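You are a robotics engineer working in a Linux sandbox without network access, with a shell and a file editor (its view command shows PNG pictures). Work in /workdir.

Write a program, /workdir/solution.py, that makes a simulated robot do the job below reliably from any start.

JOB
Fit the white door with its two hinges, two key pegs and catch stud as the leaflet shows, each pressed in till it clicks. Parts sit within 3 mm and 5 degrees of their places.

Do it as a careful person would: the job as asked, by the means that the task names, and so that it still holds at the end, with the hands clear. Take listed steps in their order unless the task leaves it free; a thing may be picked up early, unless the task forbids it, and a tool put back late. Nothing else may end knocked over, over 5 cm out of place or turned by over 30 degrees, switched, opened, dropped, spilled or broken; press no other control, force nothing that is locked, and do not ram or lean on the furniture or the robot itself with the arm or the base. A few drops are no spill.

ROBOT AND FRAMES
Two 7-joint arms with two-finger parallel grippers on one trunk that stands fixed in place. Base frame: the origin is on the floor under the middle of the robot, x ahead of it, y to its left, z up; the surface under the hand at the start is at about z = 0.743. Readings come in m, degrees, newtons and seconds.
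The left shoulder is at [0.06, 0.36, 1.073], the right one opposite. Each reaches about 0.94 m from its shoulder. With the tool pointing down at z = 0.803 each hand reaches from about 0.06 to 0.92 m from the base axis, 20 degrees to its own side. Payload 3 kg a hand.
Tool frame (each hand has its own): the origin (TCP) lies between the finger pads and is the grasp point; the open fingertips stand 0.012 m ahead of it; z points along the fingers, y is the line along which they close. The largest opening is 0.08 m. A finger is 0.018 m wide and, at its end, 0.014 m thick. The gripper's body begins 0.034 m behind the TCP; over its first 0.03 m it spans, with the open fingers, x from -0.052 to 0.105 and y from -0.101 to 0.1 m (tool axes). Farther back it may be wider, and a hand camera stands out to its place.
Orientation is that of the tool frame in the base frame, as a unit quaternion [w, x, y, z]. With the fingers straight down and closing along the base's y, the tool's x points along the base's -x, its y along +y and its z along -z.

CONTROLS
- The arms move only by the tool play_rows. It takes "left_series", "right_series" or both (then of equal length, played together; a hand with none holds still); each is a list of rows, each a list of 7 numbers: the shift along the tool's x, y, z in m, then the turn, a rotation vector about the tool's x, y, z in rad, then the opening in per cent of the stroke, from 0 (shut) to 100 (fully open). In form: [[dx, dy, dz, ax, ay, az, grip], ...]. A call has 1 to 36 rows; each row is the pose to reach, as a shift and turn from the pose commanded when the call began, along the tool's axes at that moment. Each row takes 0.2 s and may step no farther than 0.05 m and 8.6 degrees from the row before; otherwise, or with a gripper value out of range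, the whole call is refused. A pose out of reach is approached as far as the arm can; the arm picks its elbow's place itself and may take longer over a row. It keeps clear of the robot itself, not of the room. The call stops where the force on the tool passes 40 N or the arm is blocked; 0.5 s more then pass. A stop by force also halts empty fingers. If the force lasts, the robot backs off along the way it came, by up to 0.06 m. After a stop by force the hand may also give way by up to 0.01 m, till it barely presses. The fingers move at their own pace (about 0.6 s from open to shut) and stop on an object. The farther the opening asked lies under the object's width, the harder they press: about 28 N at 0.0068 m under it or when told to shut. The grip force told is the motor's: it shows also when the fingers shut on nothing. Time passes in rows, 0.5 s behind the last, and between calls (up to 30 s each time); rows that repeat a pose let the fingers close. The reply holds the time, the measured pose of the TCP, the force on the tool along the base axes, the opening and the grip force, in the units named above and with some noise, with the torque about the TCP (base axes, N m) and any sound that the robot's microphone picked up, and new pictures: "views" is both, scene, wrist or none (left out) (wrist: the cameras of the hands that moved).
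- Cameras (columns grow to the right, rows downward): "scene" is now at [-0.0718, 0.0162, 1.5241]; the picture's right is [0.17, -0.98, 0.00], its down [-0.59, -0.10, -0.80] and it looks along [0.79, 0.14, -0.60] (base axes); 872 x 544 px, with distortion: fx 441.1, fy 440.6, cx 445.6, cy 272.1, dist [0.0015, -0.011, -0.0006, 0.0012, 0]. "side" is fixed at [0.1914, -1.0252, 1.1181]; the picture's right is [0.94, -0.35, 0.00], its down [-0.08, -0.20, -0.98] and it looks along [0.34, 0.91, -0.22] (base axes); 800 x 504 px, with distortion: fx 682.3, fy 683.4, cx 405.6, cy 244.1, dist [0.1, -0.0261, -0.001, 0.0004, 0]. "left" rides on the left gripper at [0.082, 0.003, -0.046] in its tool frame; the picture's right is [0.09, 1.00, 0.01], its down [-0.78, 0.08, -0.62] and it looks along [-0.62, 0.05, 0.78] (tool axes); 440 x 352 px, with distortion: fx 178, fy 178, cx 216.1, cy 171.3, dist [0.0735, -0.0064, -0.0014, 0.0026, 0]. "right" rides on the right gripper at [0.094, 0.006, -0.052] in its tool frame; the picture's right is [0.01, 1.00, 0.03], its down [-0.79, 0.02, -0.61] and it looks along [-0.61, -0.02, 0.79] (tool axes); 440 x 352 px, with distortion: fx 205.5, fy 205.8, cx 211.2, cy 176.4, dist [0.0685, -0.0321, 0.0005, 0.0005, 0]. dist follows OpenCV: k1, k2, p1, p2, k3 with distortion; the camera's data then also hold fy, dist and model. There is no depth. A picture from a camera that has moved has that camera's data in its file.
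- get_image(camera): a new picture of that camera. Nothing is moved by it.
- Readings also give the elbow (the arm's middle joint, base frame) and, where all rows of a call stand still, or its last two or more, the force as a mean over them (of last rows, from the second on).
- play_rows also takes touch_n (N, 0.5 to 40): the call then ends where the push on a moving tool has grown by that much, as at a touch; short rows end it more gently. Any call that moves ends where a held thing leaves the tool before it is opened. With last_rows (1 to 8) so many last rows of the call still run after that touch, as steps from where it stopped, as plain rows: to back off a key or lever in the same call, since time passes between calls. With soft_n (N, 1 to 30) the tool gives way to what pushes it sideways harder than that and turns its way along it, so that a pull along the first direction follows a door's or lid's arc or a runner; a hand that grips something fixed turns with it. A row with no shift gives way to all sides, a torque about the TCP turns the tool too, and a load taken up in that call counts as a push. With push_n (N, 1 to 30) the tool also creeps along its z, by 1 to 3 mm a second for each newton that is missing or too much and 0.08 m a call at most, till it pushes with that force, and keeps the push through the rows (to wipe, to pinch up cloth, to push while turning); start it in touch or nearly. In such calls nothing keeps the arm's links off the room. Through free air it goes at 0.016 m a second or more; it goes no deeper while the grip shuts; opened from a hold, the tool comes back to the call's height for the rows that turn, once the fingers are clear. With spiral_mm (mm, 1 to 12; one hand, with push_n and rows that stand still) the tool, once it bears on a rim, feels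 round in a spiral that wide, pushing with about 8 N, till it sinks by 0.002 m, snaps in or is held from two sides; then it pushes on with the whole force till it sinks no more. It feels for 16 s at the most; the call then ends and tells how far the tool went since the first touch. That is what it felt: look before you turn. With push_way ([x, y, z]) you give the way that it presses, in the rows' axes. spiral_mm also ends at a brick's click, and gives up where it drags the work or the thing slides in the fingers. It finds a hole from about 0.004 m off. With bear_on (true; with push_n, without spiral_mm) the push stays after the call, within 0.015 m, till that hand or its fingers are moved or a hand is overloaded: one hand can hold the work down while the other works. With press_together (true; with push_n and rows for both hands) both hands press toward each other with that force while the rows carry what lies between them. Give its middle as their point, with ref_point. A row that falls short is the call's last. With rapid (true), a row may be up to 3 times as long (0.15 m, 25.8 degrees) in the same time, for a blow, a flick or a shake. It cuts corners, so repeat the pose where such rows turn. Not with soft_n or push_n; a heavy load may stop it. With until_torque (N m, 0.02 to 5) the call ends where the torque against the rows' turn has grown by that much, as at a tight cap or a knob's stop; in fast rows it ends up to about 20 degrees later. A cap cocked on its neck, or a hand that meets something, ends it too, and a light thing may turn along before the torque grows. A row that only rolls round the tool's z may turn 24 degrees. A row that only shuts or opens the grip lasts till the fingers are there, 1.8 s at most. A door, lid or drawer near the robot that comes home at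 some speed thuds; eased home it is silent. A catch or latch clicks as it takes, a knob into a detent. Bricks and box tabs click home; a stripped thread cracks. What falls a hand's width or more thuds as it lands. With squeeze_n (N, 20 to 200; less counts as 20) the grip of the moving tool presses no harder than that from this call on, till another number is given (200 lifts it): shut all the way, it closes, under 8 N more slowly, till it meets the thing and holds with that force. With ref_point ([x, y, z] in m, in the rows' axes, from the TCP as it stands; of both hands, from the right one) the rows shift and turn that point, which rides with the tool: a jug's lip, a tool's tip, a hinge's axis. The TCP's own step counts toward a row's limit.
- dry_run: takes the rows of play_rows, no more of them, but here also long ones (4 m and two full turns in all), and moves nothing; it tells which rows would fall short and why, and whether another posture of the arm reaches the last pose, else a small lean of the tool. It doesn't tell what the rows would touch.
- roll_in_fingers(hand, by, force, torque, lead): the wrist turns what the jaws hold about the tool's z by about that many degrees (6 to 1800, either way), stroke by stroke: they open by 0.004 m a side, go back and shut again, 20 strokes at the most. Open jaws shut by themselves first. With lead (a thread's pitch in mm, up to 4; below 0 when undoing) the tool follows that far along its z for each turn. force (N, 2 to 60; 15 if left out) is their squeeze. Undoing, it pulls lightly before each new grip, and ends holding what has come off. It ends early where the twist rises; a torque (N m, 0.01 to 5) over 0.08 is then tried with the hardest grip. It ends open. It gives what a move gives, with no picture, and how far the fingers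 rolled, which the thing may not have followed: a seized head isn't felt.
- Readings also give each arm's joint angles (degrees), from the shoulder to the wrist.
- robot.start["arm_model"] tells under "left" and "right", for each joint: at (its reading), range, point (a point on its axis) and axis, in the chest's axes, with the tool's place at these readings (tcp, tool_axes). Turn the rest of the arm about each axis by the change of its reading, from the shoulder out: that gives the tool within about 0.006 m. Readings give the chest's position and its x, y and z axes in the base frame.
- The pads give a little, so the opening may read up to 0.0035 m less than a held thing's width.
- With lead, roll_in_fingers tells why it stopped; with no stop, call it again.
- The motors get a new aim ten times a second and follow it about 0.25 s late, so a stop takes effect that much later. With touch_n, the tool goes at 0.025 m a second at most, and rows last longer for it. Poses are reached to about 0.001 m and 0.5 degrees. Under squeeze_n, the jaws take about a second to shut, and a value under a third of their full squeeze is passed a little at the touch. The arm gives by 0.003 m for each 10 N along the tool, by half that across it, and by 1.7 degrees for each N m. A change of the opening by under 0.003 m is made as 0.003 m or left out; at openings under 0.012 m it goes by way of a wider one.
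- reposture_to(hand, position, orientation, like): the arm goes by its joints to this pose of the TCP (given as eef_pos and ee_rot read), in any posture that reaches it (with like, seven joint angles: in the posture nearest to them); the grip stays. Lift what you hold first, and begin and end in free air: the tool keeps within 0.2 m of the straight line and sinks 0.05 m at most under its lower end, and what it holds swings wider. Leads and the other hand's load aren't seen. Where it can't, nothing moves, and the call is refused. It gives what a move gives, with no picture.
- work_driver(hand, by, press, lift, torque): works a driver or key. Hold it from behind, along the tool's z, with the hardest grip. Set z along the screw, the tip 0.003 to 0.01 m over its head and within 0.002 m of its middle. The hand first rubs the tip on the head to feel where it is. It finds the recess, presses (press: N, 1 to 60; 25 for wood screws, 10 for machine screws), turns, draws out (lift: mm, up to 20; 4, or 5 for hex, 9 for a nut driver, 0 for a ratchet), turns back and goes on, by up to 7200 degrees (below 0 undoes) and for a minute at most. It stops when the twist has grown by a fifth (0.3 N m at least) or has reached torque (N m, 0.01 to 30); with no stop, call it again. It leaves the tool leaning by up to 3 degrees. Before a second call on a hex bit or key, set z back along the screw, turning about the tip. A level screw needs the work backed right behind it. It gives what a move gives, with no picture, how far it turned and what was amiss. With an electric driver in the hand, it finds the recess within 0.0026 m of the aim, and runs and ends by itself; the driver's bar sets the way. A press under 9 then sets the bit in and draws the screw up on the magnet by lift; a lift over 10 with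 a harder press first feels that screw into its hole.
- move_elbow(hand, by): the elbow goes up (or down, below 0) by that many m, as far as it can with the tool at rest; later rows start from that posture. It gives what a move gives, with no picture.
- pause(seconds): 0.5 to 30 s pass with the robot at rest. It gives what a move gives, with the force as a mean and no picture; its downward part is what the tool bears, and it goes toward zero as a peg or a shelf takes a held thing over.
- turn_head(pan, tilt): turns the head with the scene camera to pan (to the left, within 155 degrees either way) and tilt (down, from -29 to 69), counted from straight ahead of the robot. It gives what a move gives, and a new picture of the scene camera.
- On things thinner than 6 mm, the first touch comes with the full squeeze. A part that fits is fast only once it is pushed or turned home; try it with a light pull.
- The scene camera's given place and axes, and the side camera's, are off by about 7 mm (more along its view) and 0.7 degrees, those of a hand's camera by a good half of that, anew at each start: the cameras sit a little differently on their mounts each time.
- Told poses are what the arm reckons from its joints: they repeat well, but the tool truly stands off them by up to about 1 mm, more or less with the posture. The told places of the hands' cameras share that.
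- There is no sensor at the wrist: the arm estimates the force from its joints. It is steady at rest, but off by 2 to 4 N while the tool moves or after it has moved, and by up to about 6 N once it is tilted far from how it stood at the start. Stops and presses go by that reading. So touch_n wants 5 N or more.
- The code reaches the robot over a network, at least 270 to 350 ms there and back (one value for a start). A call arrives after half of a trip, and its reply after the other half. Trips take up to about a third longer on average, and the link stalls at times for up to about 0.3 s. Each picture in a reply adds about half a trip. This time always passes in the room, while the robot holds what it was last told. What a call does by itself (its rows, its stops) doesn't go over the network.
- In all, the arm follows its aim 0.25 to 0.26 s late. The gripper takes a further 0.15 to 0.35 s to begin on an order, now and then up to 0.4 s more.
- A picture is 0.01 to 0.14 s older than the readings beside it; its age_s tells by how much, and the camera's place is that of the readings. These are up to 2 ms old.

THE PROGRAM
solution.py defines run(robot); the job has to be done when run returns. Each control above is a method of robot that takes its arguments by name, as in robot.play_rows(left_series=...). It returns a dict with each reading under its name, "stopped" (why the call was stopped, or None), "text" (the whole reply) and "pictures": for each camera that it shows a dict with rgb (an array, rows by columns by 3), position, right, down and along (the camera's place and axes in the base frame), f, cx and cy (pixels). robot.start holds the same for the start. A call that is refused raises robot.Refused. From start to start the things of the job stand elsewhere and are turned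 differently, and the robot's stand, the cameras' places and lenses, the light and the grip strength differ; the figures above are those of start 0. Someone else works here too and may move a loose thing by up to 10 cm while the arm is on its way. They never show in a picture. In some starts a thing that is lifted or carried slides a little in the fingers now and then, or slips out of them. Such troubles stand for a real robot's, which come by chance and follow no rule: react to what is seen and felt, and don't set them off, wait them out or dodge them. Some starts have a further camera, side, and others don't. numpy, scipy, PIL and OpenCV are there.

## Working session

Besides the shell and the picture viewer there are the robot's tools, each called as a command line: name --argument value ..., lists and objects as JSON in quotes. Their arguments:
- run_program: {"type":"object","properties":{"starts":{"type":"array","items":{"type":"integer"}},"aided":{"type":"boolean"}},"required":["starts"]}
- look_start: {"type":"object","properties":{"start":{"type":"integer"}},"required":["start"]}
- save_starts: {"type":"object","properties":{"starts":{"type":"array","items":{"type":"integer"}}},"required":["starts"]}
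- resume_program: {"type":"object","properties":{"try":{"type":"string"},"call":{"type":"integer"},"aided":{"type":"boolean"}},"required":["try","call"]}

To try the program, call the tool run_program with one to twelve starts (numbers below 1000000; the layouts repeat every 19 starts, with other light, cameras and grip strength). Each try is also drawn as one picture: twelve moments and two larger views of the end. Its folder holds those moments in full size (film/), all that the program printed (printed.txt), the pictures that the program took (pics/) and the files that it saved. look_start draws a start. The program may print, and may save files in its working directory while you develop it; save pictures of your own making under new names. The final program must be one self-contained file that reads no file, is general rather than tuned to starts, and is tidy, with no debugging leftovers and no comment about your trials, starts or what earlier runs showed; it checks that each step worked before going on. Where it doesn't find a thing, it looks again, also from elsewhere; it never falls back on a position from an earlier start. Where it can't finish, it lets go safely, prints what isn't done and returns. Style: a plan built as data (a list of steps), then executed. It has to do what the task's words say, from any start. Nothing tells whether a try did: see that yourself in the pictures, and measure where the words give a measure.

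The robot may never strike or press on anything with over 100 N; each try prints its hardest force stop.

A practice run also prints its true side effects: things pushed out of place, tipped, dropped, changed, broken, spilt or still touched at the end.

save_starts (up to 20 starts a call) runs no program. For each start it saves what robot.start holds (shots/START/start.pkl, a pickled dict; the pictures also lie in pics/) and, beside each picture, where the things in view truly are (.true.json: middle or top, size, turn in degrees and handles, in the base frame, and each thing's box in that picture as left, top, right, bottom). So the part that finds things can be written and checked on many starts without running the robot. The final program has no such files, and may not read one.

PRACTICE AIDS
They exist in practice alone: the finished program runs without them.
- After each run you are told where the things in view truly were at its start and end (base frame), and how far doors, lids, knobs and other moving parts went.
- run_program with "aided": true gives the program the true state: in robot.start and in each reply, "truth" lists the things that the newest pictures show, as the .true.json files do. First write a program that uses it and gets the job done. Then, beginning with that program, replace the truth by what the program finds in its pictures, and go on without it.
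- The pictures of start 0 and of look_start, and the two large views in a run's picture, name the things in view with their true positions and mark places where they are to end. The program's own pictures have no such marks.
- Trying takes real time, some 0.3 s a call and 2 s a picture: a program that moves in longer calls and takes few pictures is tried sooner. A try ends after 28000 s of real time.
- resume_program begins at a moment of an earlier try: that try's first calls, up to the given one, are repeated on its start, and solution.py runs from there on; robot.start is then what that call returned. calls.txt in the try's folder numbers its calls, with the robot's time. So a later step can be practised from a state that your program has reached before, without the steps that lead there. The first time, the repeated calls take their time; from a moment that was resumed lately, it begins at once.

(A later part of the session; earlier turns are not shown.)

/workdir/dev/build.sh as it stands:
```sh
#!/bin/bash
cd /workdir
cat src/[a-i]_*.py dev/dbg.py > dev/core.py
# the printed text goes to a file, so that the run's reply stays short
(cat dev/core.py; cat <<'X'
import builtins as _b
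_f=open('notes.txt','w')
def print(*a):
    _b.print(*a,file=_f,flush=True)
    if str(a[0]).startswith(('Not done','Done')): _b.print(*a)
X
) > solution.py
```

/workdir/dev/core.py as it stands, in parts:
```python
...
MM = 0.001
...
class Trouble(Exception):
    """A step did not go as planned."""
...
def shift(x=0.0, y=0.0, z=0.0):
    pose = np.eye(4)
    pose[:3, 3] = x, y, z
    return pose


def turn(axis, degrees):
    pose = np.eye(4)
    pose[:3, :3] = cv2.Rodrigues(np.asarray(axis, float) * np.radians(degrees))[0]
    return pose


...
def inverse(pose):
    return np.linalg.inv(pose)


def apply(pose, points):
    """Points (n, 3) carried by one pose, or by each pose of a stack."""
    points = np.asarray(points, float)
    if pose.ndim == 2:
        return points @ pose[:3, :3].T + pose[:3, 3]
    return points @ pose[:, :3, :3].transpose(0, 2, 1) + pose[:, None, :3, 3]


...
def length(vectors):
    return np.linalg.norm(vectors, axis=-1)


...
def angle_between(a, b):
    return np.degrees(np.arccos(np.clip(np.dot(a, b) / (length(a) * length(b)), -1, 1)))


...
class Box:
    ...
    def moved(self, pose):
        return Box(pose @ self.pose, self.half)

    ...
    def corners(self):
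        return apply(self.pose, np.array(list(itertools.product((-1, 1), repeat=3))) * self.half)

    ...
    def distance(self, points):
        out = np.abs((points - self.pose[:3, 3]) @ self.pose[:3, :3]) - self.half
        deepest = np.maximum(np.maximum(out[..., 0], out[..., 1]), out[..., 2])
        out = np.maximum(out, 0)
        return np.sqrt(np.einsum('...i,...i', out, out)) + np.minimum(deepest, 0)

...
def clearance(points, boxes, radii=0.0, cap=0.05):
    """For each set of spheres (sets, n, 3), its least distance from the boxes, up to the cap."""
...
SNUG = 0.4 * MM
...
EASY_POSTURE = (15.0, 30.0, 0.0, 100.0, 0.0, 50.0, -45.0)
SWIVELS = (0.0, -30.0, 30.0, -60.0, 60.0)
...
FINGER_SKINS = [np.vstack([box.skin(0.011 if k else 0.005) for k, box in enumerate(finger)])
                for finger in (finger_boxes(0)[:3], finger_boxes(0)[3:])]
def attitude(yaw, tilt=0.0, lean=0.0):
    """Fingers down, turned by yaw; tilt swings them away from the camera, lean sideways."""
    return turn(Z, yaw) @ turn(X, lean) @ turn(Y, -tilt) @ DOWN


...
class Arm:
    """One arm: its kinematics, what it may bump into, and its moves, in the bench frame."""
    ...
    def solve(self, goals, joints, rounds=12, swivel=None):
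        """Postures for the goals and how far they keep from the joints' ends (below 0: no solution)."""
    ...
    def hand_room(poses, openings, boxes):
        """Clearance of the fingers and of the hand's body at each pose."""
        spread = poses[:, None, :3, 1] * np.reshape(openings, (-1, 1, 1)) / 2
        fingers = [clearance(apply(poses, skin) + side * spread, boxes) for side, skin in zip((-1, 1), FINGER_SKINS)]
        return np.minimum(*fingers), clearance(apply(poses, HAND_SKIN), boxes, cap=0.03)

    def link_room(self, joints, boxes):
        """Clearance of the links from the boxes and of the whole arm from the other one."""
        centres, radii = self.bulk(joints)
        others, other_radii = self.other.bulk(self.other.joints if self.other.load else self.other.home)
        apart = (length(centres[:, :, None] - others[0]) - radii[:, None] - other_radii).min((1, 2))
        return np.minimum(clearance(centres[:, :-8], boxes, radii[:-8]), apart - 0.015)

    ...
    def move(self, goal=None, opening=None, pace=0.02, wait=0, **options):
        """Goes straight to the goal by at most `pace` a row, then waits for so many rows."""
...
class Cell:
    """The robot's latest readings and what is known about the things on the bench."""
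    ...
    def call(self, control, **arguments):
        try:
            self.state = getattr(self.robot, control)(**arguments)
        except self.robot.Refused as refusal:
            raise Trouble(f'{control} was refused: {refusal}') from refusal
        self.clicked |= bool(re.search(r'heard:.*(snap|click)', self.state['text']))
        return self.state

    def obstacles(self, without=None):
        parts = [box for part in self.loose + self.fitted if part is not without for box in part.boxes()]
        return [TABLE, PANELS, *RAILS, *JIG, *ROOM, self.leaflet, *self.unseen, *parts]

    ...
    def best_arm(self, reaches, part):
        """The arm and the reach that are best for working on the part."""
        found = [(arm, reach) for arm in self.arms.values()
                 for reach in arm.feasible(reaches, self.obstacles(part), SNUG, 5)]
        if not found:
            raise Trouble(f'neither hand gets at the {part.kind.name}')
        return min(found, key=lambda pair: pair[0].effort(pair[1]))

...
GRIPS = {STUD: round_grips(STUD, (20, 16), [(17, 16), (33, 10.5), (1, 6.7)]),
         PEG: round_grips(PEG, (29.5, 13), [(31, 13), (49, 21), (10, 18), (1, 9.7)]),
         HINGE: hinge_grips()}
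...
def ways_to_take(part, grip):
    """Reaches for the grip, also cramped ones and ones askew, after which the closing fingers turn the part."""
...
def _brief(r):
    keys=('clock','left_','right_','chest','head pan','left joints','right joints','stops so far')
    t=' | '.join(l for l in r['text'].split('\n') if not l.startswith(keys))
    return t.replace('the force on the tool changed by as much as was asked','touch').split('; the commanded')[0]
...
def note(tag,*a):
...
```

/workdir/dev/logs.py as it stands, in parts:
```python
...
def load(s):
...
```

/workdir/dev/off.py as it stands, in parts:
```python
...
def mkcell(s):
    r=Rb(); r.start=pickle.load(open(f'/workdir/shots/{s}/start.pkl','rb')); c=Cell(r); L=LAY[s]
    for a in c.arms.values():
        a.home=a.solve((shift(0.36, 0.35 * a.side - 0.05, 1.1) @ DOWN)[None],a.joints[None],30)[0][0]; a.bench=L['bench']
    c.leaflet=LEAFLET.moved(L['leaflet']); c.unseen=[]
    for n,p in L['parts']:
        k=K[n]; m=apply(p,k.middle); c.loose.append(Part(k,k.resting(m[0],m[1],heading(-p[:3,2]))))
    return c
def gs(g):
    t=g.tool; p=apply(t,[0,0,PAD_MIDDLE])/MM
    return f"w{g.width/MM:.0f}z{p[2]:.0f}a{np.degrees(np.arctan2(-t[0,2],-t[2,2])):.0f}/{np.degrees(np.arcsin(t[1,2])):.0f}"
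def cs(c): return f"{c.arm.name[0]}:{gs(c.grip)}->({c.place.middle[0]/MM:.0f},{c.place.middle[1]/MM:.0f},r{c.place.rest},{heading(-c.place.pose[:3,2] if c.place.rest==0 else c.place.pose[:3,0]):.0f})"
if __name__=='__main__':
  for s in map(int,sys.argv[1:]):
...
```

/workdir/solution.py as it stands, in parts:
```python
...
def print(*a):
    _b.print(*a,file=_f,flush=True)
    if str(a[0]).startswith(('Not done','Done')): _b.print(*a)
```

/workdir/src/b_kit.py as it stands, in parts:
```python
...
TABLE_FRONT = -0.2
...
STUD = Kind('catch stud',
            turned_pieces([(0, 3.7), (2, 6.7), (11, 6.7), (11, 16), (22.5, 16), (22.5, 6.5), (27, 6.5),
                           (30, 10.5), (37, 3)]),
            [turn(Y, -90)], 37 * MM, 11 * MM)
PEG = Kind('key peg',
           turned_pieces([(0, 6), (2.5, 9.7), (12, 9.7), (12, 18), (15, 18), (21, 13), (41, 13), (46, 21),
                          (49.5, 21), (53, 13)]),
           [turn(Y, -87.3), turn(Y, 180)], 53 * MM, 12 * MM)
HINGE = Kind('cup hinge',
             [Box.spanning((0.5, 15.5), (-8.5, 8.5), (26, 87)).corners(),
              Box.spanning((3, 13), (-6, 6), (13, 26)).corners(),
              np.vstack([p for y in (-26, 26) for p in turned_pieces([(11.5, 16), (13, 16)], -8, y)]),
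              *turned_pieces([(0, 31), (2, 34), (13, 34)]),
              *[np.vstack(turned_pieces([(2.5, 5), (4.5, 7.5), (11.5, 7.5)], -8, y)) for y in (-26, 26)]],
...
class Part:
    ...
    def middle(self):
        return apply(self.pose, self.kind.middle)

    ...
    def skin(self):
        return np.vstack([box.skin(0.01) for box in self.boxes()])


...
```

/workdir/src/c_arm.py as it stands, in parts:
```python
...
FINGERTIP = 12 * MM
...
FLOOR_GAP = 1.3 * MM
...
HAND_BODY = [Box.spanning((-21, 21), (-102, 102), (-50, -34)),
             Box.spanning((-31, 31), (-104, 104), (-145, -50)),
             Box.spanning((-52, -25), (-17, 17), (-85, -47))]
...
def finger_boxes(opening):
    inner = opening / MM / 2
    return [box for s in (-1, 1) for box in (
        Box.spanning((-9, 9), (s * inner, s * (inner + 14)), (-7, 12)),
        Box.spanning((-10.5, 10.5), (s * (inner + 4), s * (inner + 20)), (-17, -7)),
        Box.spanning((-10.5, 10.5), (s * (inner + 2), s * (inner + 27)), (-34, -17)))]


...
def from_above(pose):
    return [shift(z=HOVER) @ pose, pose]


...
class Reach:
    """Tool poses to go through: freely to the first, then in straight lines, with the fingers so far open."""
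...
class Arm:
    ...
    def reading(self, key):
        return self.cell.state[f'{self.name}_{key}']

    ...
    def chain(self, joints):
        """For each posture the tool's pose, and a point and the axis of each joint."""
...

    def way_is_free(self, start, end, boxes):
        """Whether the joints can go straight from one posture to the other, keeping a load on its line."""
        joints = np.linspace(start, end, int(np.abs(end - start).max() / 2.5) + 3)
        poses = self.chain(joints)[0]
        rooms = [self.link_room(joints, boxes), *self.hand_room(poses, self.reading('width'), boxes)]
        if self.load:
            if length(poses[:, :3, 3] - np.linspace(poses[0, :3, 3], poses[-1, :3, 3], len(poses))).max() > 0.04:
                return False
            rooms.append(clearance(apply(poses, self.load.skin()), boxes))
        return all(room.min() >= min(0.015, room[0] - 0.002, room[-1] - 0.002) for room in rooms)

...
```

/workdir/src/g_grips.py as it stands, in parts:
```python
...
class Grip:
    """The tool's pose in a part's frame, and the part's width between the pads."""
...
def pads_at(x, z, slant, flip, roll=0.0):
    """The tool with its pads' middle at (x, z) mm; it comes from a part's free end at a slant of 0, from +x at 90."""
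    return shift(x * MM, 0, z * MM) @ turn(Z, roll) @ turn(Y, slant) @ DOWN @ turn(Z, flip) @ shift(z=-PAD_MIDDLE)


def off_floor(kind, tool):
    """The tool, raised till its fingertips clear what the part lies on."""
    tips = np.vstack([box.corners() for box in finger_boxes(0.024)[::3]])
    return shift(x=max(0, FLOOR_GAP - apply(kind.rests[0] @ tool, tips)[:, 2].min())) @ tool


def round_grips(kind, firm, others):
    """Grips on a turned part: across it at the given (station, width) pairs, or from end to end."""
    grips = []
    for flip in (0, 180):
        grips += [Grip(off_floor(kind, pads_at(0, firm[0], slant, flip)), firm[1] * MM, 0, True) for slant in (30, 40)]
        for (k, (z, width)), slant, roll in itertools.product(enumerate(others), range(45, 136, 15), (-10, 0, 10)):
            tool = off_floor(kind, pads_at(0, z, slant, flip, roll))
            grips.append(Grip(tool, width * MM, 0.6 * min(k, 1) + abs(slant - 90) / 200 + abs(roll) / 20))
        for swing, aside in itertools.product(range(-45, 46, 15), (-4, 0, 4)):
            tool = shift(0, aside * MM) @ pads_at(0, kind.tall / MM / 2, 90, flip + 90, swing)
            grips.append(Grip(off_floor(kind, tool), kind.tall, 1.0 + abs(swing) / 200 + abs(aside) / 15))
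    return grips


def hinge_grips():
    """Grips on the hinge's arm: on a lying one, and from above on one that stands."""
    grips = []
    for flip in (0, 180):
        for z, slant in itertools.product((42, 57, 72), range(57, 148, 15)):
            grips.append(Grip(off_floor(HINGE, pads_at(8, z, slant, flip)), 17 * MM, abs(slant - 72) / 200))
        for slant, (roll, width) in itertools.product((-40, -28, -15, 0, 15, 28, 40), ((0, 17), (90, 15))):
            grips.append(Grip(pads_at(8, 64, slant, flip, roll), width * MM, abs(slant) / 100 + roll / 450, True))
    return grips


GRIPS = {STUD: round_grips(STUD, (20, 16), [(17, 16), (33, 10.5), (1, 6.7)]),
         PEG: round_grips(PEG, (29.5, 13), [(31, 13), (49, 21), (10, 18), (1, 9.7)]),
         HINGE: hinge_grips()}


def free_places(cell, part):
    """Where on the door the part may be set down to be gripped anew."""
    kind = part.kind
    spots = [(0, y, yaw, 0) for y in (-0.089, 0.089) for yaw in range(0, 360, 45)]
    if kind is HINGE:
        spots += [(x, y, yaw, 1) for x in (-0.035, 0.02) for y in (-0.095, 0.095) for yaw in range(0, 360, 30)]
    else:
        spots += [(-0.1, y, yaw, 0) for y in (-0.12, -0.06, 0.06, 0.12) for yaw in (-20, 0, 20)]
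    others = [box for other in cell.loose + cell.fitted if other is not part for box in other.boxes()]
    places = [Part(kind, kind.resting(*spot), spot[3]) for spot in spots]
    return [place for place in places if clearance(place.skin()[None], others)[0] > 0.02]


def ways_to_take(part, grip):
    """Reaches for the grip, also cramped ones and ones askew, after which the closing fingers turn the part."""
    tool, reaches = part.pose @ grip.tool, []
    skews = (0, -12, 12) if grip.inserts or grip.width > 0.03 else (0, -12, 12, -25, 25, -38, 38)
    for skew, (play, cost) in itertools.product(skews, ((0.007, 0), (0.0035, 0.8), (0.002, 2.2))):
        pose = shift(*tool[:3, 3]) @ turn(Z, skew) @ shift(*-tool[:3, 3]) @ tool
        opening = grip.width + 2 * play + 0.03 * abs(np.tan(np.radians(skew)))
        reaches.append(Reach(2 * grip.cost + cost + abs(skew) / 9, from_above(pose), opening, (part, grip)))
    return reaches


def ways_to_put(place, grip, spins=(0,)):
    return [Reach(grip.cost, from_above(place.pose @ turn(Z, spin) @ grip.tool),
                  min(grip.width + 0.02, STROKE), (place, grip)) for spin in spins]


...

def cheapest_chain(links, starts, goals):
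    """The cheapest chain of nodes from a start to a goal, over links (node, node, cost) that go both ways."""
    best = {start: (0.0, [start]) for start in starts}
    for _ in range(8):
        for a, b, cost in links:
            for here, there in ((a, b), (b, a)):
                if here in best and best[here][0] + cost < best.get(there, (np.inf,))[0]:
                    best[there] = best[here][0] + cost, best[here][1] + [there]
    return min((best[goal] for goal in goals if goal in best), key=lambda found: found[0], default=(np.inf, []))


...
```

View /workdir/pics/a.png

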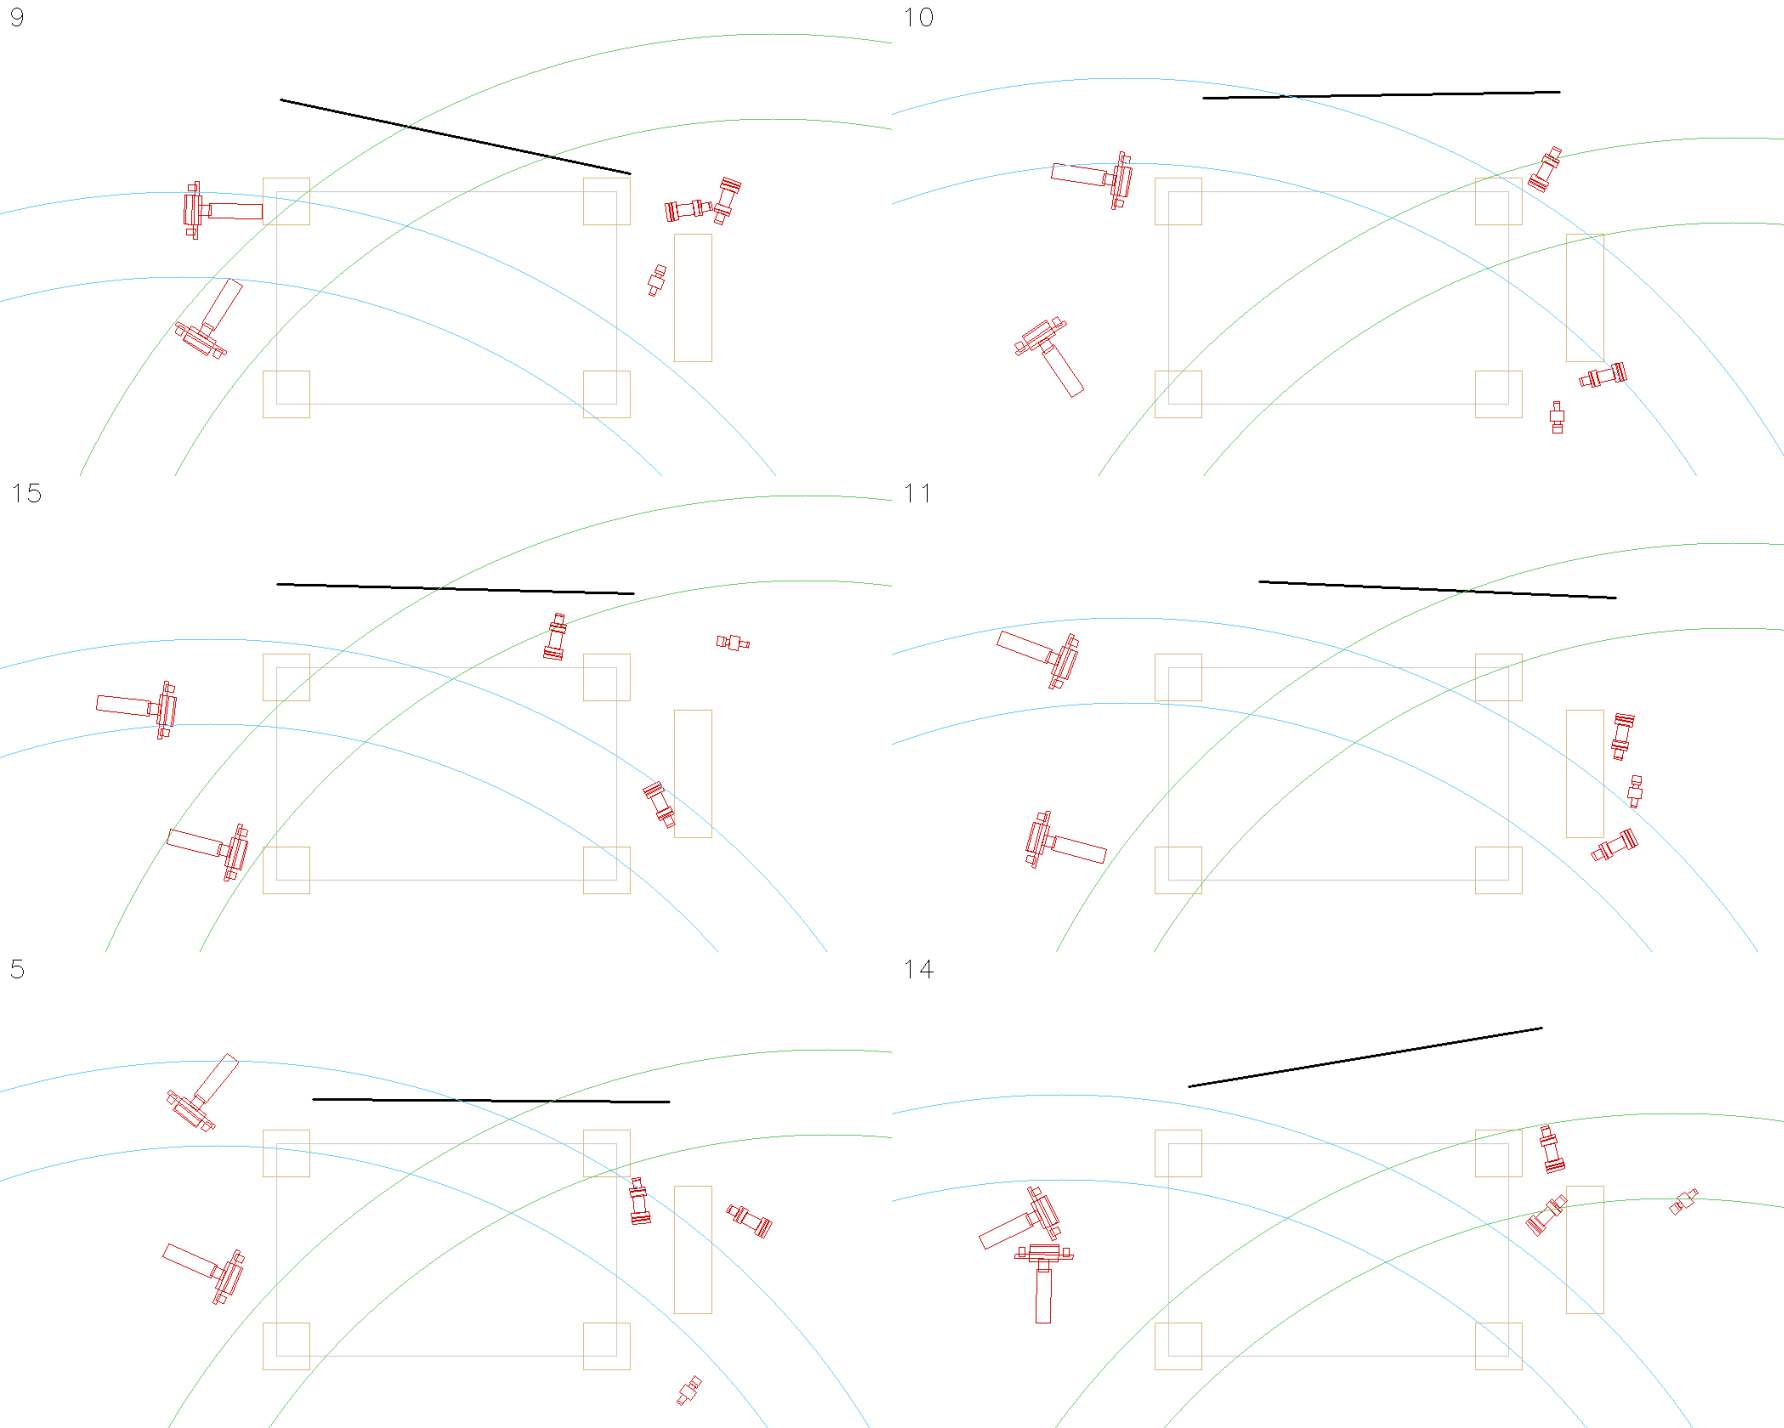

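```bash
cd /workdir/dev && ./build.sh && cat > why.py <<'E'
from off import *
from collections import Counter
def why(c,p):
    boxes=c.obstacles(p)
    for arm in c.arms.values():
        rs=[r for g in GRIPS[p.kind] for r in ways_to_take(p,g)]
        ways=np.array([r.way for r in rs]); wr=ways[...,:3,3]-0.207*ways[...,:3,2]
        ok1=(length(wr-arm.shoulder).max(1)<0.81)
        f,b=(x.reshape(len(rs),-1).min(1) for x in arm.hand_room(ways.reshape(-1,4,4),np.repeat([r.opening for r in rs],2),boxes))
        best=np.full(len(rs),-1.); fr=np.full(len(rs),-1.); J=np.zeros((len(rs),7))
        for sw in SWIVELS:
            q,room=arm.solve(ways[:,0],np.tile(EASY_POSTURE,(len(rs),1)),32,np.full(len(rs),sw)); q2,r2=arm.solve(ways[:,1],q,8)
            room=np.minimum(room,r2); lr=np.minimum(arm.link_room(q,boxes),arm.link_room(q2,boxes))
            if sw==0: J=q2
            best=np.maximum(best,room); fr=np.maximum(fr,np.where(room>=0,lr,-1))
        print(arm.name,len(rs),Counter(zip(ok1.tolist(),(f>SNUG).tolist(),(b>0.005).tolist(),(best>=0).tolist(),(fr>0.012).tolist())).most_common())
        for k in np.flatnonzero(ok1&(f>SNUG)&(b>0.005))[::7][:14]: print('  ',gs(rs[k].note[1]),round(rs[k].cost,1),J[k].round(),best[k].round(),fr[k].round(3))
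    print(arm.limits)
if __name__=='__main__':
  for s,k in((9,4),(10,1),(15,2)):
    c=mkcell(s); print(s); why(c,c.loose[k])
E
python why.py
```

```text
9
left 1134 [((False, True, True, False, False), 501), ((False, False, False, False, False), 280), ((False, True, False, False, False), 203), ((False, False, True, False, False), 132), ((True, True, True, False, False), 6), ((True, True, False, False, False), 6), ((True, False, True, False, False), 3), ((True, False, False, False, False), 3)]
   w17z42a147/0 5.0 [11. 87.  8. 36. 42. 47. 96.] -1.0 -1.0
right 1134 [((False, True, True, False, False), 507), ((False, False, False, False, False), 251), ((False, True, False, False, False), 205), ((False, False, True, False, False), 135), ((True, False, False, False, False), 32), ((True, True, False, False, False), 4)]
[[-164.  -99. -164.    6. -164.  -33. -209.]
 [ 164.   99.  164.  174.  164.  179.  119.]]
10
left 3942 [((False, False, True, False, False), 1033), ((False, True, False, False, False), 938), ((False, False, False, False, False), 925), ((False, True, True, False, False), 878), ((True, True, False, False, False), 88), ((True, False, False, False, False), 77), ((True, False, True, False, False), 3)]
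right 3942 [((False, False, True, False, False), 965), ((False, True, False, False, False), 912), ((False, False, False, False, False), 837), ((False, True, True, False, False), 832), ((True, False, False, False, False), 120), ((True, True, False, False, False), 108), ((True, False, True, False, False), 59), ((True, True, True, False, False), 46), ((True, False, False, True, True), 45), ((True, False, True, True, True), 12), ((True, True, False, True, True), 6)]
   w13z31a60/9 2.6 [22. 91. -3. 36. -8. 38. 41.] -1.0 -1.0
   w13z31a60/0 5.3 [22. 92. -4. 36. -8. 43. 26.] -1.0 -1.0
   w13z31a60/9 3.4 [  21.   91.   -2.   36.   -8.   38. -139.] -1.0 -1.0
   w18z10a45/7 4.8 [  22.   88.   -8.   36.  -24.   22. -120.] -1.0 -1.0
   w18z10a45/0 8.1 [  20.   89.   -2.   36.   -6.   17. -169.] -1.0 -1.0
   w10z1a45/7 6.2 [  20.   91.   -4.   36.   -7.   18. -150.] -1.0 -1.0
   w10z1a45/0 6.6 [  22.   91.   -9.   36.  -15.   24. -144.] -1.0 -1.0
[[-164.  -99. -164.    6. -164.  -33. -209.]
 [ 164.   99.  164.  174.  164.  179.  119.]]
15
left 3942 [((False, False, False, False, False), 1804), ((False, True, False, False, False), 1337), ((False, False, True, False, False), 426), ((False, True, True, False, False), 375)]
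right 3942 [((False, False, False, False, False), 1011), ((False, True, False, False, False), 789), ((True, False, False, True, True), 707), ((True, True, False, True, True), 523), ((True, False, True, True, True), 344), ((True, True, True, True, True), 304), ((True, False, False, False, False), 83), ((False, False, True, False, False), 79), ((False, True, True, False, False), 59), ((True, True, False, False, False), 16), ((True, True, True, False, False), 12), ((True, True, False, True, False), 9), ((True, False, False, True, False), 3), ((True, False, True, False, False), 3)]
   w13z31a60/9 1.3 [ 14.  60.  -7.  83. -11.   9.  49.] 34.0 0.05
   w13z31a60/-9 2.1 [ 12.  62.  -2.  72. -40.  34.  63.] 32.0 0.05
   w13z31a75/10 3.4 [ 8. 62. -0. 74.  4. 29. 30.] 32.0 0.05
   w13z31a75/10 4.7 [ 9. 62. -1. 73. -8. 30. 66.] 32.0 0.05
   w13z31a75/0 1.5 [ 10.  65.  -1.  65. -12.  42.  54.] 28.0 0.05
   w13z31a75/0 3.7 [ 10.  67.  -1.  61. -14.  46.  68.] 24.0 0.05
   w13z31a75/0 6.6 [ 8. 63. -0. 70.  2. 35. -8.] 31.0 0.05
   w13z31a75/-10 2.5 [ 11.  66.  -1.  63. -19.  45.  33.] 26.0 0.05
   w13z31a90/10 1.0 [ 6. 70.  0. 55. 12. 54. 23.] 18.0 0.05
   w13z31a90/10 3.1 [ 6. 72.  0. 49. 12. 59. 12.] 12.0 0.05
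   w13z31a90/0 0.8 [ 8. 77. -0. 39.  2. 66. 31.] 2.0 0.05
   w13z31a90/0 3.5 [ 8. 78. -0. 38.  1. 67. 19.] 1.0 0.05
   w13z31a90/-10 4.6 [11. 81. -1. 36. -9. 72. 12.] -1.0 -1.0
   w21z49a75/-10 4.5 [ 12.  64.  -1.  66. -20.  47.  47.] 29.0 0.05
[[-164.  -99. -164.    6. -164.  -33. -209.]
 [ 164.   99.  164.  174.  164.  179.  119.]]
```

```bash
cd /workdir && grep -n -B3 -A3 "get through" runs/012*/notes.txt | cut -c1-330; head -5 runs/012_start0/calls.txt | cut -c1-300; cd dev; time python off.py 15
```

```text
runs/012_start1/notes.txt-60- 220 shut l 0.017 F [-0.  1.  4.] w 0.0177 
runs/012_start1/notes.txt-61- 222 held l inge0(1,100,-88)0.45 d[ 1.4  0.7 11.6] r[ 2.1 -0.5 -0.2] true[ 0.   0.  -0.5] dtilt 0 w 0.0177
runs/012_start1/notes.txt-62- 225 !! reposture_to stopped (left hand): the force on the tool passed its limit at 46 N (the readings are from after the stop)
runs/012_start1/notes.txt:63:fit the right hinge: the left arm did not get through: stopped (left hand): the force on the tool passed its limit at 46 N (the readings are from after the stop); the commanded pose is now the measured one
runs/012_start1/notes.txt-64- 231 held l inge0(-1,87,-90)0.41 d[-1.9 -0.5 -1.3] r[ 0.3  0.7 -0.1] true[-1.1 -0.   2.8] dtilt -2 w 0.0177
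runs/012_start1/notes.txt-65- 233 down l [0.4 0.3 4. ] F [-1. -0.  1.] w 0.0177 stopped in row 4 (left hand): touch
runs/012_start1/notes.txt-66- 266 survey inge0(25,309,169)0.54 stud0(283,198,12)0.31 stud0(7,323,102)0.29 stud0(4,132,-69)0.24 stud0(245,197,22)0.24 stud0(15,72,150)0.22
--
runs/012_start3/notes.txt-59- 214 hover l inge0(1,89,-89)0.24 d[-0.   1.4 -0.1] r[ 0.7  0.  -0.1] true[1.3 0.5 0.4] dtilt 1 w 0.0451
runs/012_start3/notes.txt-60- 218 shut l 0.017 F [-0.  0. -2.] w 0.0179 
runs/012_start3/notes.txt-61- 220 held l inge0(3,93,-88)0.20 d[1.1 1.4 3.7] r[ 1.   1.3 -0.2] true[0.6 0.1 1. ] dtilt 1 w 0.0179
runs/012_start3/notes.txt:62:fit the right hinge: the left arm did not get through: None
runs/012_start3/notes.txt-63- 230 held l inge0(-35,-94,-150)0.50 d[-0.7  0.  15.7] r[-0.8  6.2 -0.1] true[-4.5 -0.7 20.7] dtilt 14 w 0.0176
runs/012_start3/notes.txt-64- 232 down l [ 0.7 -0.5 -3.9] F [-1.  0.  1.] w 0.0176 
runs/012_start3/notes.txt-65- 262 survey inge0(126,255,-18)0.58 stud0(105,277,-8)0.32 stud0(-29,-91,-69)0.30 stud0(221,190,-1)0.27 stud0(258,192,2)0.23 stud0(284,196,-151)0.23
1 1.3 s play_rows
2 4.1 s play_rows
3 5.4 s turn_head
4 10.3 s reposture_to
5 11.5 s play_rows
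15 stud 2s [4.2] r:w16z17a90/0->(-100,-120,r0,-20) r:w16z20a40/0
15  peg 4s [inf 4.5] r:w13z31a75/0->(-100,-120,r0,-0) r:w13z30a30/0
15  peg 2s [inf] 
15 inge 10s [ 4.8 10.2] l:w17z72a87/0->(-35,95,r1,90) r:w17z64a-0/0
15 inge 5s [11.] l:w17z42a132/0->(-0,89,r0,90) r:w17z57a72/0->(-35,-95,r1,-90) l:w17z64a-28/0
real	0m23.920s
user	0m22.422s
sys	0m0.349s
```

```bash
cd /workdir && python - <<'E'
import re
def sub(path,old,new):
    s=open(path).read(); assert s.count(old)==1,(path,old,s.count(old)); open(path,'w').write(s.replace(old,new))
def between(path,a,b,new):
    s=open(path).read(); i=s.index(a); j=s.index(b,i) if b else len(s); open(path,'w').write(s[:i]+new+s[j:])
open('dev/ed.py','w').write('''def sub(path,old,new):
    path='/workdir/'+path
    s=open(path).read(); assert s.count(old)==1,(path,old,s.count(old)); open(path,'w').write(s.replace(old,new))
def between(path,a,b,new):
    path='/workdir/'+path
    s=open(path).read(); i=s.index(a); j=s.index(b,i) if b else len(s); open(path,'w').write(s[:i]+new+s[j:])
''')
between('src/c_arm.py','    def way_is_free','    # moves','''    def way_is_free(self, stops, boxes, growth):
        """Whether the joints can go straight from posture to posture, keeping a load near its line.

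        Where there is little room at the way's ends, it has to grow by `growth` of the distance from them.
        """
        legs = [np.linspace(a, b, int(np.abs(b - a).max() / 2) + 3) for a, b in zip(stops, stops[1:])]
        joints = np.vstack(legs)
        poses = self.chain(joints)[0]
        track = poses[:, :3, 3]
        gone = np.r_[0, np.cumsum(length(np.diff(track, axis=0)))]

        def enough(room, wanted, growth):
            near_ends = np.minimum(room[0] + growth * gone, room[-1] + growth * (gone[-1] - gone))
            return (room >= np.minimum(wanted, near_ends - 0.003)).all()

        if self.load:
            for leg in np.split(track, np.cumsum([len(leg) for leg in legs])[:-1]):
                if length(leg - np.linspace(leg[0], leg[-1], len(leg))).max() > 0.04:
                    return False
            if not enough(clearance(apply(poses, self.load.skin()), boxes), 0.025, growth):
                return False
        return (enough(self.link_room(joints, boxes), 0.015, 0)
                and all(enough(room, 0.018, growth) for room in self.hand_room(poses, self.reading('width'), boxes)))

    def route(self, end, boxes):
        """Postures that lead to the given one through free air, as low as may be."""
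        start = self.joints
        if self.way_is_free([start, end], boxes, 0.1):
            return [end]
        first, last = self.chain([start, end])[0][:, :3, 3]
        for growth, height, back in itertools.product((0.1, 0), (0, 0.03, 0.06, 0.1, 0.16, 0.26), (0, 0.06, 0.14)):
            for shares in ([0.5], [0.15, 0.5, 0.85], [0, 0.25, 0.5, 0.75, 1]):
                between = start + np.outer(shares, end - start)
                poses = self.chain(between)[0]
                poses[:, :3, 3] = first + np.outer(shares, last - first) + (-back, -0.6 * back * (self.side > 0), height)
                if self.load:
                    poses[:, 0, 3] = np.maximum(poses[:, 0, 3], TABLE_FRONT + 0.08)
                vias, room = self.solve(poses, between, 16)
                if room.min() >= 0 and self.way_is_free([start, *vias, end], boxes, growth):
                    return [*vias, end]
        raise Trouble(f'there is no free way for the {self.name} arm')

''')
between('src/g_grips.py','def off_floor','def free_places','''def off_floor(kind, tool):
    """The tool, drawn back between its pads till the fingertips clear what the part lies on."""
    tips = np.vstack([box.corners() for box in finger_boxes(0.024)[::3]])
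    up = X - tool[:3, 1] * tool[0, 1]
    rise = max(0, FLOOR_GAP - apply(kind.rests[0] @ tool, tips)[:, 2].min())
    return shift(*up * rise / up[0]) @ tool


def grips_across(kind, x, z, width, slants, rolls, cost):
    """Grips across a lying part at (x, z) mm, as far as the pads get a good hold there."""
    grips = []
    for flip, slant, roll in itertools.product((0, 180), slants, rolls):
        tool = off_floor(kind, pads_at(x, z, slant, flip, roll))
        if apply(inverse(tool), [x * MM, 0, z * MM])[2] < FINGERTIP - 0.002:
            tipped = angle_between((kind.rests[0] @ tool)[:3, 2], -Z)
            grips.append(Grip(tool, width * MM, cost + tipped / 200 + abs(roll) / 15))
    return grips


def round_grips(kind, firm, others):
    """Grips on a turned part: across it at the given (station, width) pairs, or from end to end."""
    grips = [Grip(off_floor(kind, pads_at(0, firm[0], slant, flip)), firm[1] * MM, 0, True)
             for flip in (0, 180) for slant in (30, 40)]
    for k, (z, width) in enumerate(others):
        grips += grips_across(kind, 0, z, width, (45, 53, 62, 75, 90, 105, 118, 127, 135), (-18, -10, 0, 10, 18),
                              0.6 * min(k, 1))
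    for flip, swing, aside in itertools.product((0, 180), range(-45, 46, 15), (-4, 0, 4)):
        tool = shift(0, aside * MM) @ pads_at(0, kind.tall / MM / 2, 90, flip + 90, swing)
        grips.append(Grip(off_floor(kind, tool), kind.tall, 1.0 + abs(swing) / 200 + abs(aside) / 15))
    return grips


def hinge_grips():
    """Grips on the hinge's arm: on a lying one, and from above on one that stands."""
    grips = [grip for z in (42, 57, 72)
             for grip in grips_across(HINGE, 8, z, 17, range(57, 148, 15), (-26, -18, 0, 18, 26), 0)]
    for flip, slant, (roll, width) in itertools.product((0, 180), (-40, -28, -15, 0, 15, 28, 40), ((0, 17), (90, 15))):
        grips.append(Grip(pads_at(8, 64, slant, flip, roll), width * MM, abs(slant) / 100 + roll / 450, True))
    return grips


GRIPS = {STUD: round_grips(STUD, (20, 16), [(17, 16), (33, 10.5), (1, 6.7)]),
         PEG: round_grips(PEG, (29.5, 13), [(31, 13), (49, 21), (10, 18), (1, 9.7)]),
         HINGE: hinge_grips()}


''')
between('src/g_grips.py','def ways_to_take','def ways_to_put','''def ways_to_take(part, grip):
    """Reaches for the grip, also cramped ones and ones askew, after which the closing fingers turn the part."""
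    tool, points, reaches = part.pose @ grip.tool, apply(part.pose, part.kind.points), []
    for skew in (0, -12, 12) if grip.inserts or grip.width > 0.03 else (0, -12, 12, -25, 25, -38, 38):
        pose = shift(*tool[:3, 3]) @ turn(Z, skew) @ shift(*-tool[:3, 3]) @ tool
        if HAND_BODY[0].moved(pose).distance(points).min() > 0.003:
            reaches += [Reach(2 * grip.cost + cost + abs(skew) / 9, from_above(pose),
                              grip.width + 2 * play + 0.03 * abs(np.tan(np.radians(skew))), (part, grip))
                        for play, cost in ((0.007, 0), (0.0035, 0.8), (0.002, 2.2))]
    return reaches


''')
E
cd dev; ./build.sh; python -c "
from off import *
for k,g in GRIPS.items(): print(k.name,len(g), [gs(x) for x in g if x.inserts and not ways_to_take(Part(k,k.rests[0]),x)])"; python why.py | grep -v '^  ' | cut -c1-700
```

```text
catch stud 112 []
key peg 202 []
cup hinge 186 []
9
left 3144 [((False, False, False, False, False), 931), ((False, False, True, False, False), 847), ((False, True, True, False, False), 602), ((False, True, False, False, False), 362), ((True, False, False, False, False), 221), ((True, False, False, True, True), 93), ((True, False, True, False, False), 42), ((True, True, False, False, False), 40), ((True, False, False, True, False), 3), ((True, False, True, True, True), 3)]
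right 3144 [((False, False, False, False, False), 1182), ((False, False, True, False, False), 892), ((False, True, True, False, False), 602), ((False, True, False, False, False), 390), ((True, False, False, False, False), 66), ((True, True, False, False, False), 12)]
[[-164.  -99. -164.    6. -164.  -33. -209.]
 [ 164.   99.  164.  174.  164.  179.  119.]]
10
left 3690 [((False, False, True, False, False), 1000), ((False, True, False, False, False), 945), ((False, True, True, False, False), 773), ((False, False, False, False, False), 768), ((True, False, False, False, False), 105), ((True, True, False, False, False), 90), ((True, False, True, False, False), 9)]
right 3690 [((False, True, False, False, False), 903), ((False, False, True, False, False), 896), ((False, True, True, False, False), 721), ((False, False, False, False, False), 696), ((True, True, False, False, False), 126), ((True, False, False, False, False), 111), ((True, False, True, False, False), 85), ((True, False, False, True, True), 66), ((True, True, True, False, False), 50), ((True, False, True, True, True), 28), ((True, True, False, True, True), 6), ((True, True, True, True, True), 2)]
[[-164.  -99. -164.    6. -164.  -33. -209.]
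 [ 164.   99.  164.  174.  164.  179.  119.]]
15
left 3690 [((False, False, False, False, False), 1601), ((False, True, False, False, False), 1189), ((False, False, True, False, False), 509), ((False, True, True, False, False), 391)]
right 3690 [((False, False, False, False, False), 881), ((False, True, False, False, False), 697), ((True, False, False, True, True), 640), ((True, True, False, True, True), 467), ((True, False, True, True, True), 419), ((True, True, True, True, True), 322), ((False, False, True, False, False), 87), ((True, False, False, False, False), 77), ((False, True, True, False, False), 57), ((True, True, False, False, False), 16), ((True, True, True, False, False), 12), ((True, True, False, True, False), 9), ((True, False, False, True, False), 3), ((True, False, True, False, False), 3)]
[[-164.  -99. -164.    6. -164.  -33. -209.]
 [ 164.   99.  164.  174.  164.  179.  119.]]
```

```bash
cd /workdir/dev && python - <<'E'
from ed import *
between('src/g_grips.py','def grips_across','def round_grips','''def grips_across(kind, x, z, width, slants, rolls, cost):
    """Grips across a lying part at (x, z) mm, as far as the pads get a good hold there."""
    grips = []
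    for flip, slant, roll, high in itertools.product((0, 180), slants, rolls, (0,) if kind is HINGE else (0, 3.5)):
        tool = off_floor(kind, pads_at(x, z, slant, flip, roll), FLOOR_GAP + high * MM)
        tipped = angle_between((kind.rests[0] @ tool)[:3, 2], -Z)
        if apply(inverse(tool), [x * MM, 0, z * MM])[2] < FINGERTIP - 0.002 and (tipped > 25 or not high):
            grips.append(Grip(tool, width * MM, cost + tipped / 200 + abs(roll) / 15 + high / 5))
    return grips


''')
sub('src/g_grips.py','def off_floor(kind, tool):','def off_floor(kind, tool, height=FLOOR_GAP):')
sub('src/g_grips.py','max(0, FLOOR_GAP - apply','max(0, height - apply')
sub('src/g_grips.py','(-26, -18, 0, 18, 26)','(-15, 0, 15)')
sub('src/g_grips.py','def cheapest_chain','''def ways_to_shove(cell, part):
    """Reaches that push a part along with shut fingers, to where it has more room or lies nearer."""
    points = np.vstack([apply(part.pose, part.kind.points), part.boxes()[0].skin(0.005)])
    floor, top = points[:, 2].min(), points[:, 2].max()
    walls = [box for box in cell.obstacles(part) if box.corners()[:, 2].max() > floor + 0.003]
    shoves, reaches = [], []
    for bearing, far in itertools.product(range(0, 360, 15), (0.02, 0.045, 0.075)):
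        frame = shift(*part.middle[:2]) @ turn(Z, bearing)
        room = clearance(points + np.linspace(0, far, 9)[:, None, None] * frame[:3, 0], walls, cap=0.02)
        end = apply(frame, far * X)
        stretch = min(length((end - arm.shoulder)[:2]) for arm in cell.arms.values())
        if room.min() > min(room[0], 0) - MM and end[0] > TABLE_FRONT + 0.07:
            shoves.append((100 * (max(0, stretch - 0.8) - room[-1]) + 5 * far, far, frame))
    for cost, far, frame in sorted(shoves, key=lambda shove: shove[0])[:16]:
        local = apply(inverse(frame), points)
        for aside, yaw, tilt, high in itertools.product((0, -1, 1), range(0, 360, 15), (0, 20, 36, 45), (0, 0.3)):
            lane = aside * 0.3 * np.ptp(local[:, 1])
            behind = local[np.abs(local[:, 1] - lane) < 0.018, 0].min() - 0.02
            tool = attitude(yaw, -tilt)
            height = floor + FLOOR_GAP + high * (top - floor) - apply(tool, FINGER_SKINS[0])[:, 2].min()
            stops = [shift(*apply(frame, [behind + s * (far + 0.008), lane, height])) @ tool for s in (0, 0.3, 0.65, 1)]
            reaches.append(Reach(cost + abs(aside) / 2 + tilt / 100 + 3 * high, from_above(stops[0]) + stops[1:], 0,
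                                 shift(*far * frame[:3, 0])))
    room = np.minimum(*Arm.hand_room(np.array([reach.way[1] for reach in reaches]), 0, part.boxes())) if reaches else []
    return [reach for reach, free in zip(reaches, room) if free > 0.002]


def cheapest_chain''')
E
./build.sh; python why.py | grep -v '^  ' | cut -c1-700 | grep -A2 '^10'
cat > t3.py <<'E'
from off import *
for s,k in((9,4),(10,1),(15,1)):
    c=mkcell(s); p=c.loose[k]; t=time.time()
    if s==9: c.loose.remove(c.loose[3])
    rs=ways_to_shove(c,p)
    try:
        arm,r=c.best_arm(rs,p); print(s,len(rs),arm.name,r.cost,p.middle,r.way[1][:3,3],r.way[-1][:3,3],r.way[1][:3,2],time.time()-t)
    except Trouble as e: print(s,len(rs),e)
E
python t3.py; python off.py 10
```

```text
10
left 4488 [((False, True, False, False, False), 1306), ((False, False, True, False, False), 1103), ((False, True, True, False, False), 988), ((False, False, False, False, False), 833), ((True, False, False, False, False), 127), ((True, True, False, False, False), 113), ((True, False, True, False, False), 15), ((True, True, True, False, False), 3)]
right 4488 [((False, True, False, False, False), 1251), ((False, False, True, False, False), 960), ((False, True, True, False, False), 897), ((False, False, False, False, False), 750), ((True, True, False, False, False), 162), ((True, False, False, False, False), 126), ((True, False, True, False, False), 115), ((True, True, True, False, False), 92), ((True, False, False, True, True), 84), ((True, False, True, True, True), 43), ((True, True, False, True, True), 6), ((True, True, True, True, True), 2)]
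9 7172 neither hand gets at the cup hinge
10 7661 neither hand gets at the key peg
15 7505 right -1.3877243484716253 [-0.038 -0.253  0.01 ] [ 0.009 -0.253  0.013] [-0.074 -0.253  0.013] [ 0.  0. -1.] 4.283918142318726
10 stud 2s [2.2] l:w16z20a40/0
10  peg 4s [12.7  6.1] r:w21z49a90/0->(-100,-120,r0,-0) l:w13z30a30/0
10  peg 2s [12.7] r:w13z31a45/7->(-100,-120,r0,-0) l:w13z30a30/0
10 inge 9s [5.4 inf] l:w17z72a87/0->(20,95,r1,90) l:w17z64a-28/0
10 inge 4s [inf] 
```

```bash
cd /workdir/dev && ./build.sh && cat core.py > ../solution.py && cat >> ../solution.py <<'E'
def run(robot):
    cell=Cell(robot); arm=cell.arms['right']
    for j4 in (45,38,35,33,31,29,27):
        q=np.array([0,62,0,j4,0,40,30.]); pose=arm.chain(q)[0][0]
        try:
            cell.call('reposture_to', hand='right', position=pose[:3, 3].tolist(), like=q.tolist(), orientation=np.roll(Rotation.from_matrix(pose[:3, :3]).as_quat(), 1).tolist())
            print(j4,arm.joints,(arm.pose[:3,3]-pose[:3,3])/MM,length(arm.pose[:3,3]-arm.shoulder),pose[:3,3])
        except Trouble as e: print(j4,e)
    for k in range(3):
        d=arm.pose[:3,3]-arm.shoulder; d/=length(d)
        r=arm.move(shift(*d*0.004)@arm.pose,pace=0.001)
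        print(arm.joints,length(arm.pose[:3,3]-arm.shoulder),_brief(r))
E
```

```text
(no output)
```

run_program --starts '[10]' --aided true

```text
start 10: the program ran to its end; ended at 15 s after 10 calls; force stops 0; side effects: none; picture: runs/014_start10/film.png
truly, at the start (base frame, m): catch stud middle [0.608, -0.098, 0.75], turned 149.0 degrees; key peg middle [0.661, -0.146, 0.751], turned -169.0 degrees; key peg middle [0.897, -0.057, 0.751], turned -111.0 degrees; cup hinge middle [0.836, 0.476, 0.752], turned 176.0 degrees; cup hinge middle [0.615, 0.495, 0.752], turned -51.0 degrees; key cupboard door middle [0.723, 0.172, 0.751], turned -84.0 degrees
truly, at the end (base frame, m): catch stud middle [0.608, -0.098, 0.75], turned 149.0 degrees; key peg middle [0.661, -0.146, 0.751], turned -169.0 degrees; key peg middle [0.897, -0.057, 0.751], turned -111.0 degrees; cup hinge middle [0.836, 0.476, 0.752], turned 176.0 degrees; cup hinge middle [0.615, 0.495, 0.752], turned -51.0 degrees; key cupboard door middle [0.723, 0.172, 0.751], turned -84.0 degrees
45 [ 0.7 62.6 -1.5 43.9  1.5 40.8 29.6] [ 0.5234 -0.1221 -0.0634] 0.9000283787348041 [ 0.9557 -0.3598  0.9894]
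38 [ 0.6 62.  -1.5 38.   1.6 40.2 29.6] [-0.2614 -0.2217  0.4288] 0.9105019031984501 [ 0.9708 -0.3598  1.061 ]
35 [ 0.6 62.8 -1.6 33.5  1.6 41.2 29.6] [-0.0289 -0.3212 -1.1227] 0.914605167341624 [ 0.9745 -0.3598  1.0921]
33 [ 0.5 62.6 -1.5 32.   1.7 40.5 29.6] [ 0.0676 -0.0209  0.3185] 0.9170139639765579 [ 0.9761 -0.3598  1.113 ]
31 [ 0.5 62.2 -1.6 30.4  1.7 40.5 29.6] [-0.407   0.2796  1.0164] 0.9186159890443885 [ 0.977  -0.3598  1.1339]
29 [ 0.5 61.6 -1.6 29.9  1.7 39.6 29.6] [ 0.2484 -0.3199 -2.5034] 0.9207492571422472 [ 0.9772 -0.3598  1.1548]
27 [ 0.5 61.7 -1.6 27.5  1.7 39.8 29.6] [-0.1659 -0.5193 -0.1156] 0.922054192186121 [ 0.9766 -0.3598  1.1757]
[ 0.3 63.9 -1.  23.6  1.1 41.5 29.8] 0.9219436048522707 right hand out of reach, approached as far as the arm can: row 3 (row 3: the arm is stretched; short by 0.003 m and 0.0 degrees)
[ 0.3 64.4 -1.1 22.8  1.1 41.9 29.8] 0.921965428488509 right hand out of reach, approached as far as the arm can: row 4 (row 4: the arm is stretched; short by 0.003 m and 0.0 degrees)
[ 0.3 62.4 -1.  26.5  1.1 40.  29.7] 0.9223079100430615 right hand out of reach, approached as far as the arm can: row 5 (row 5: the arm is stretched; short by 0.004 m and 0.0 degrees)
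```

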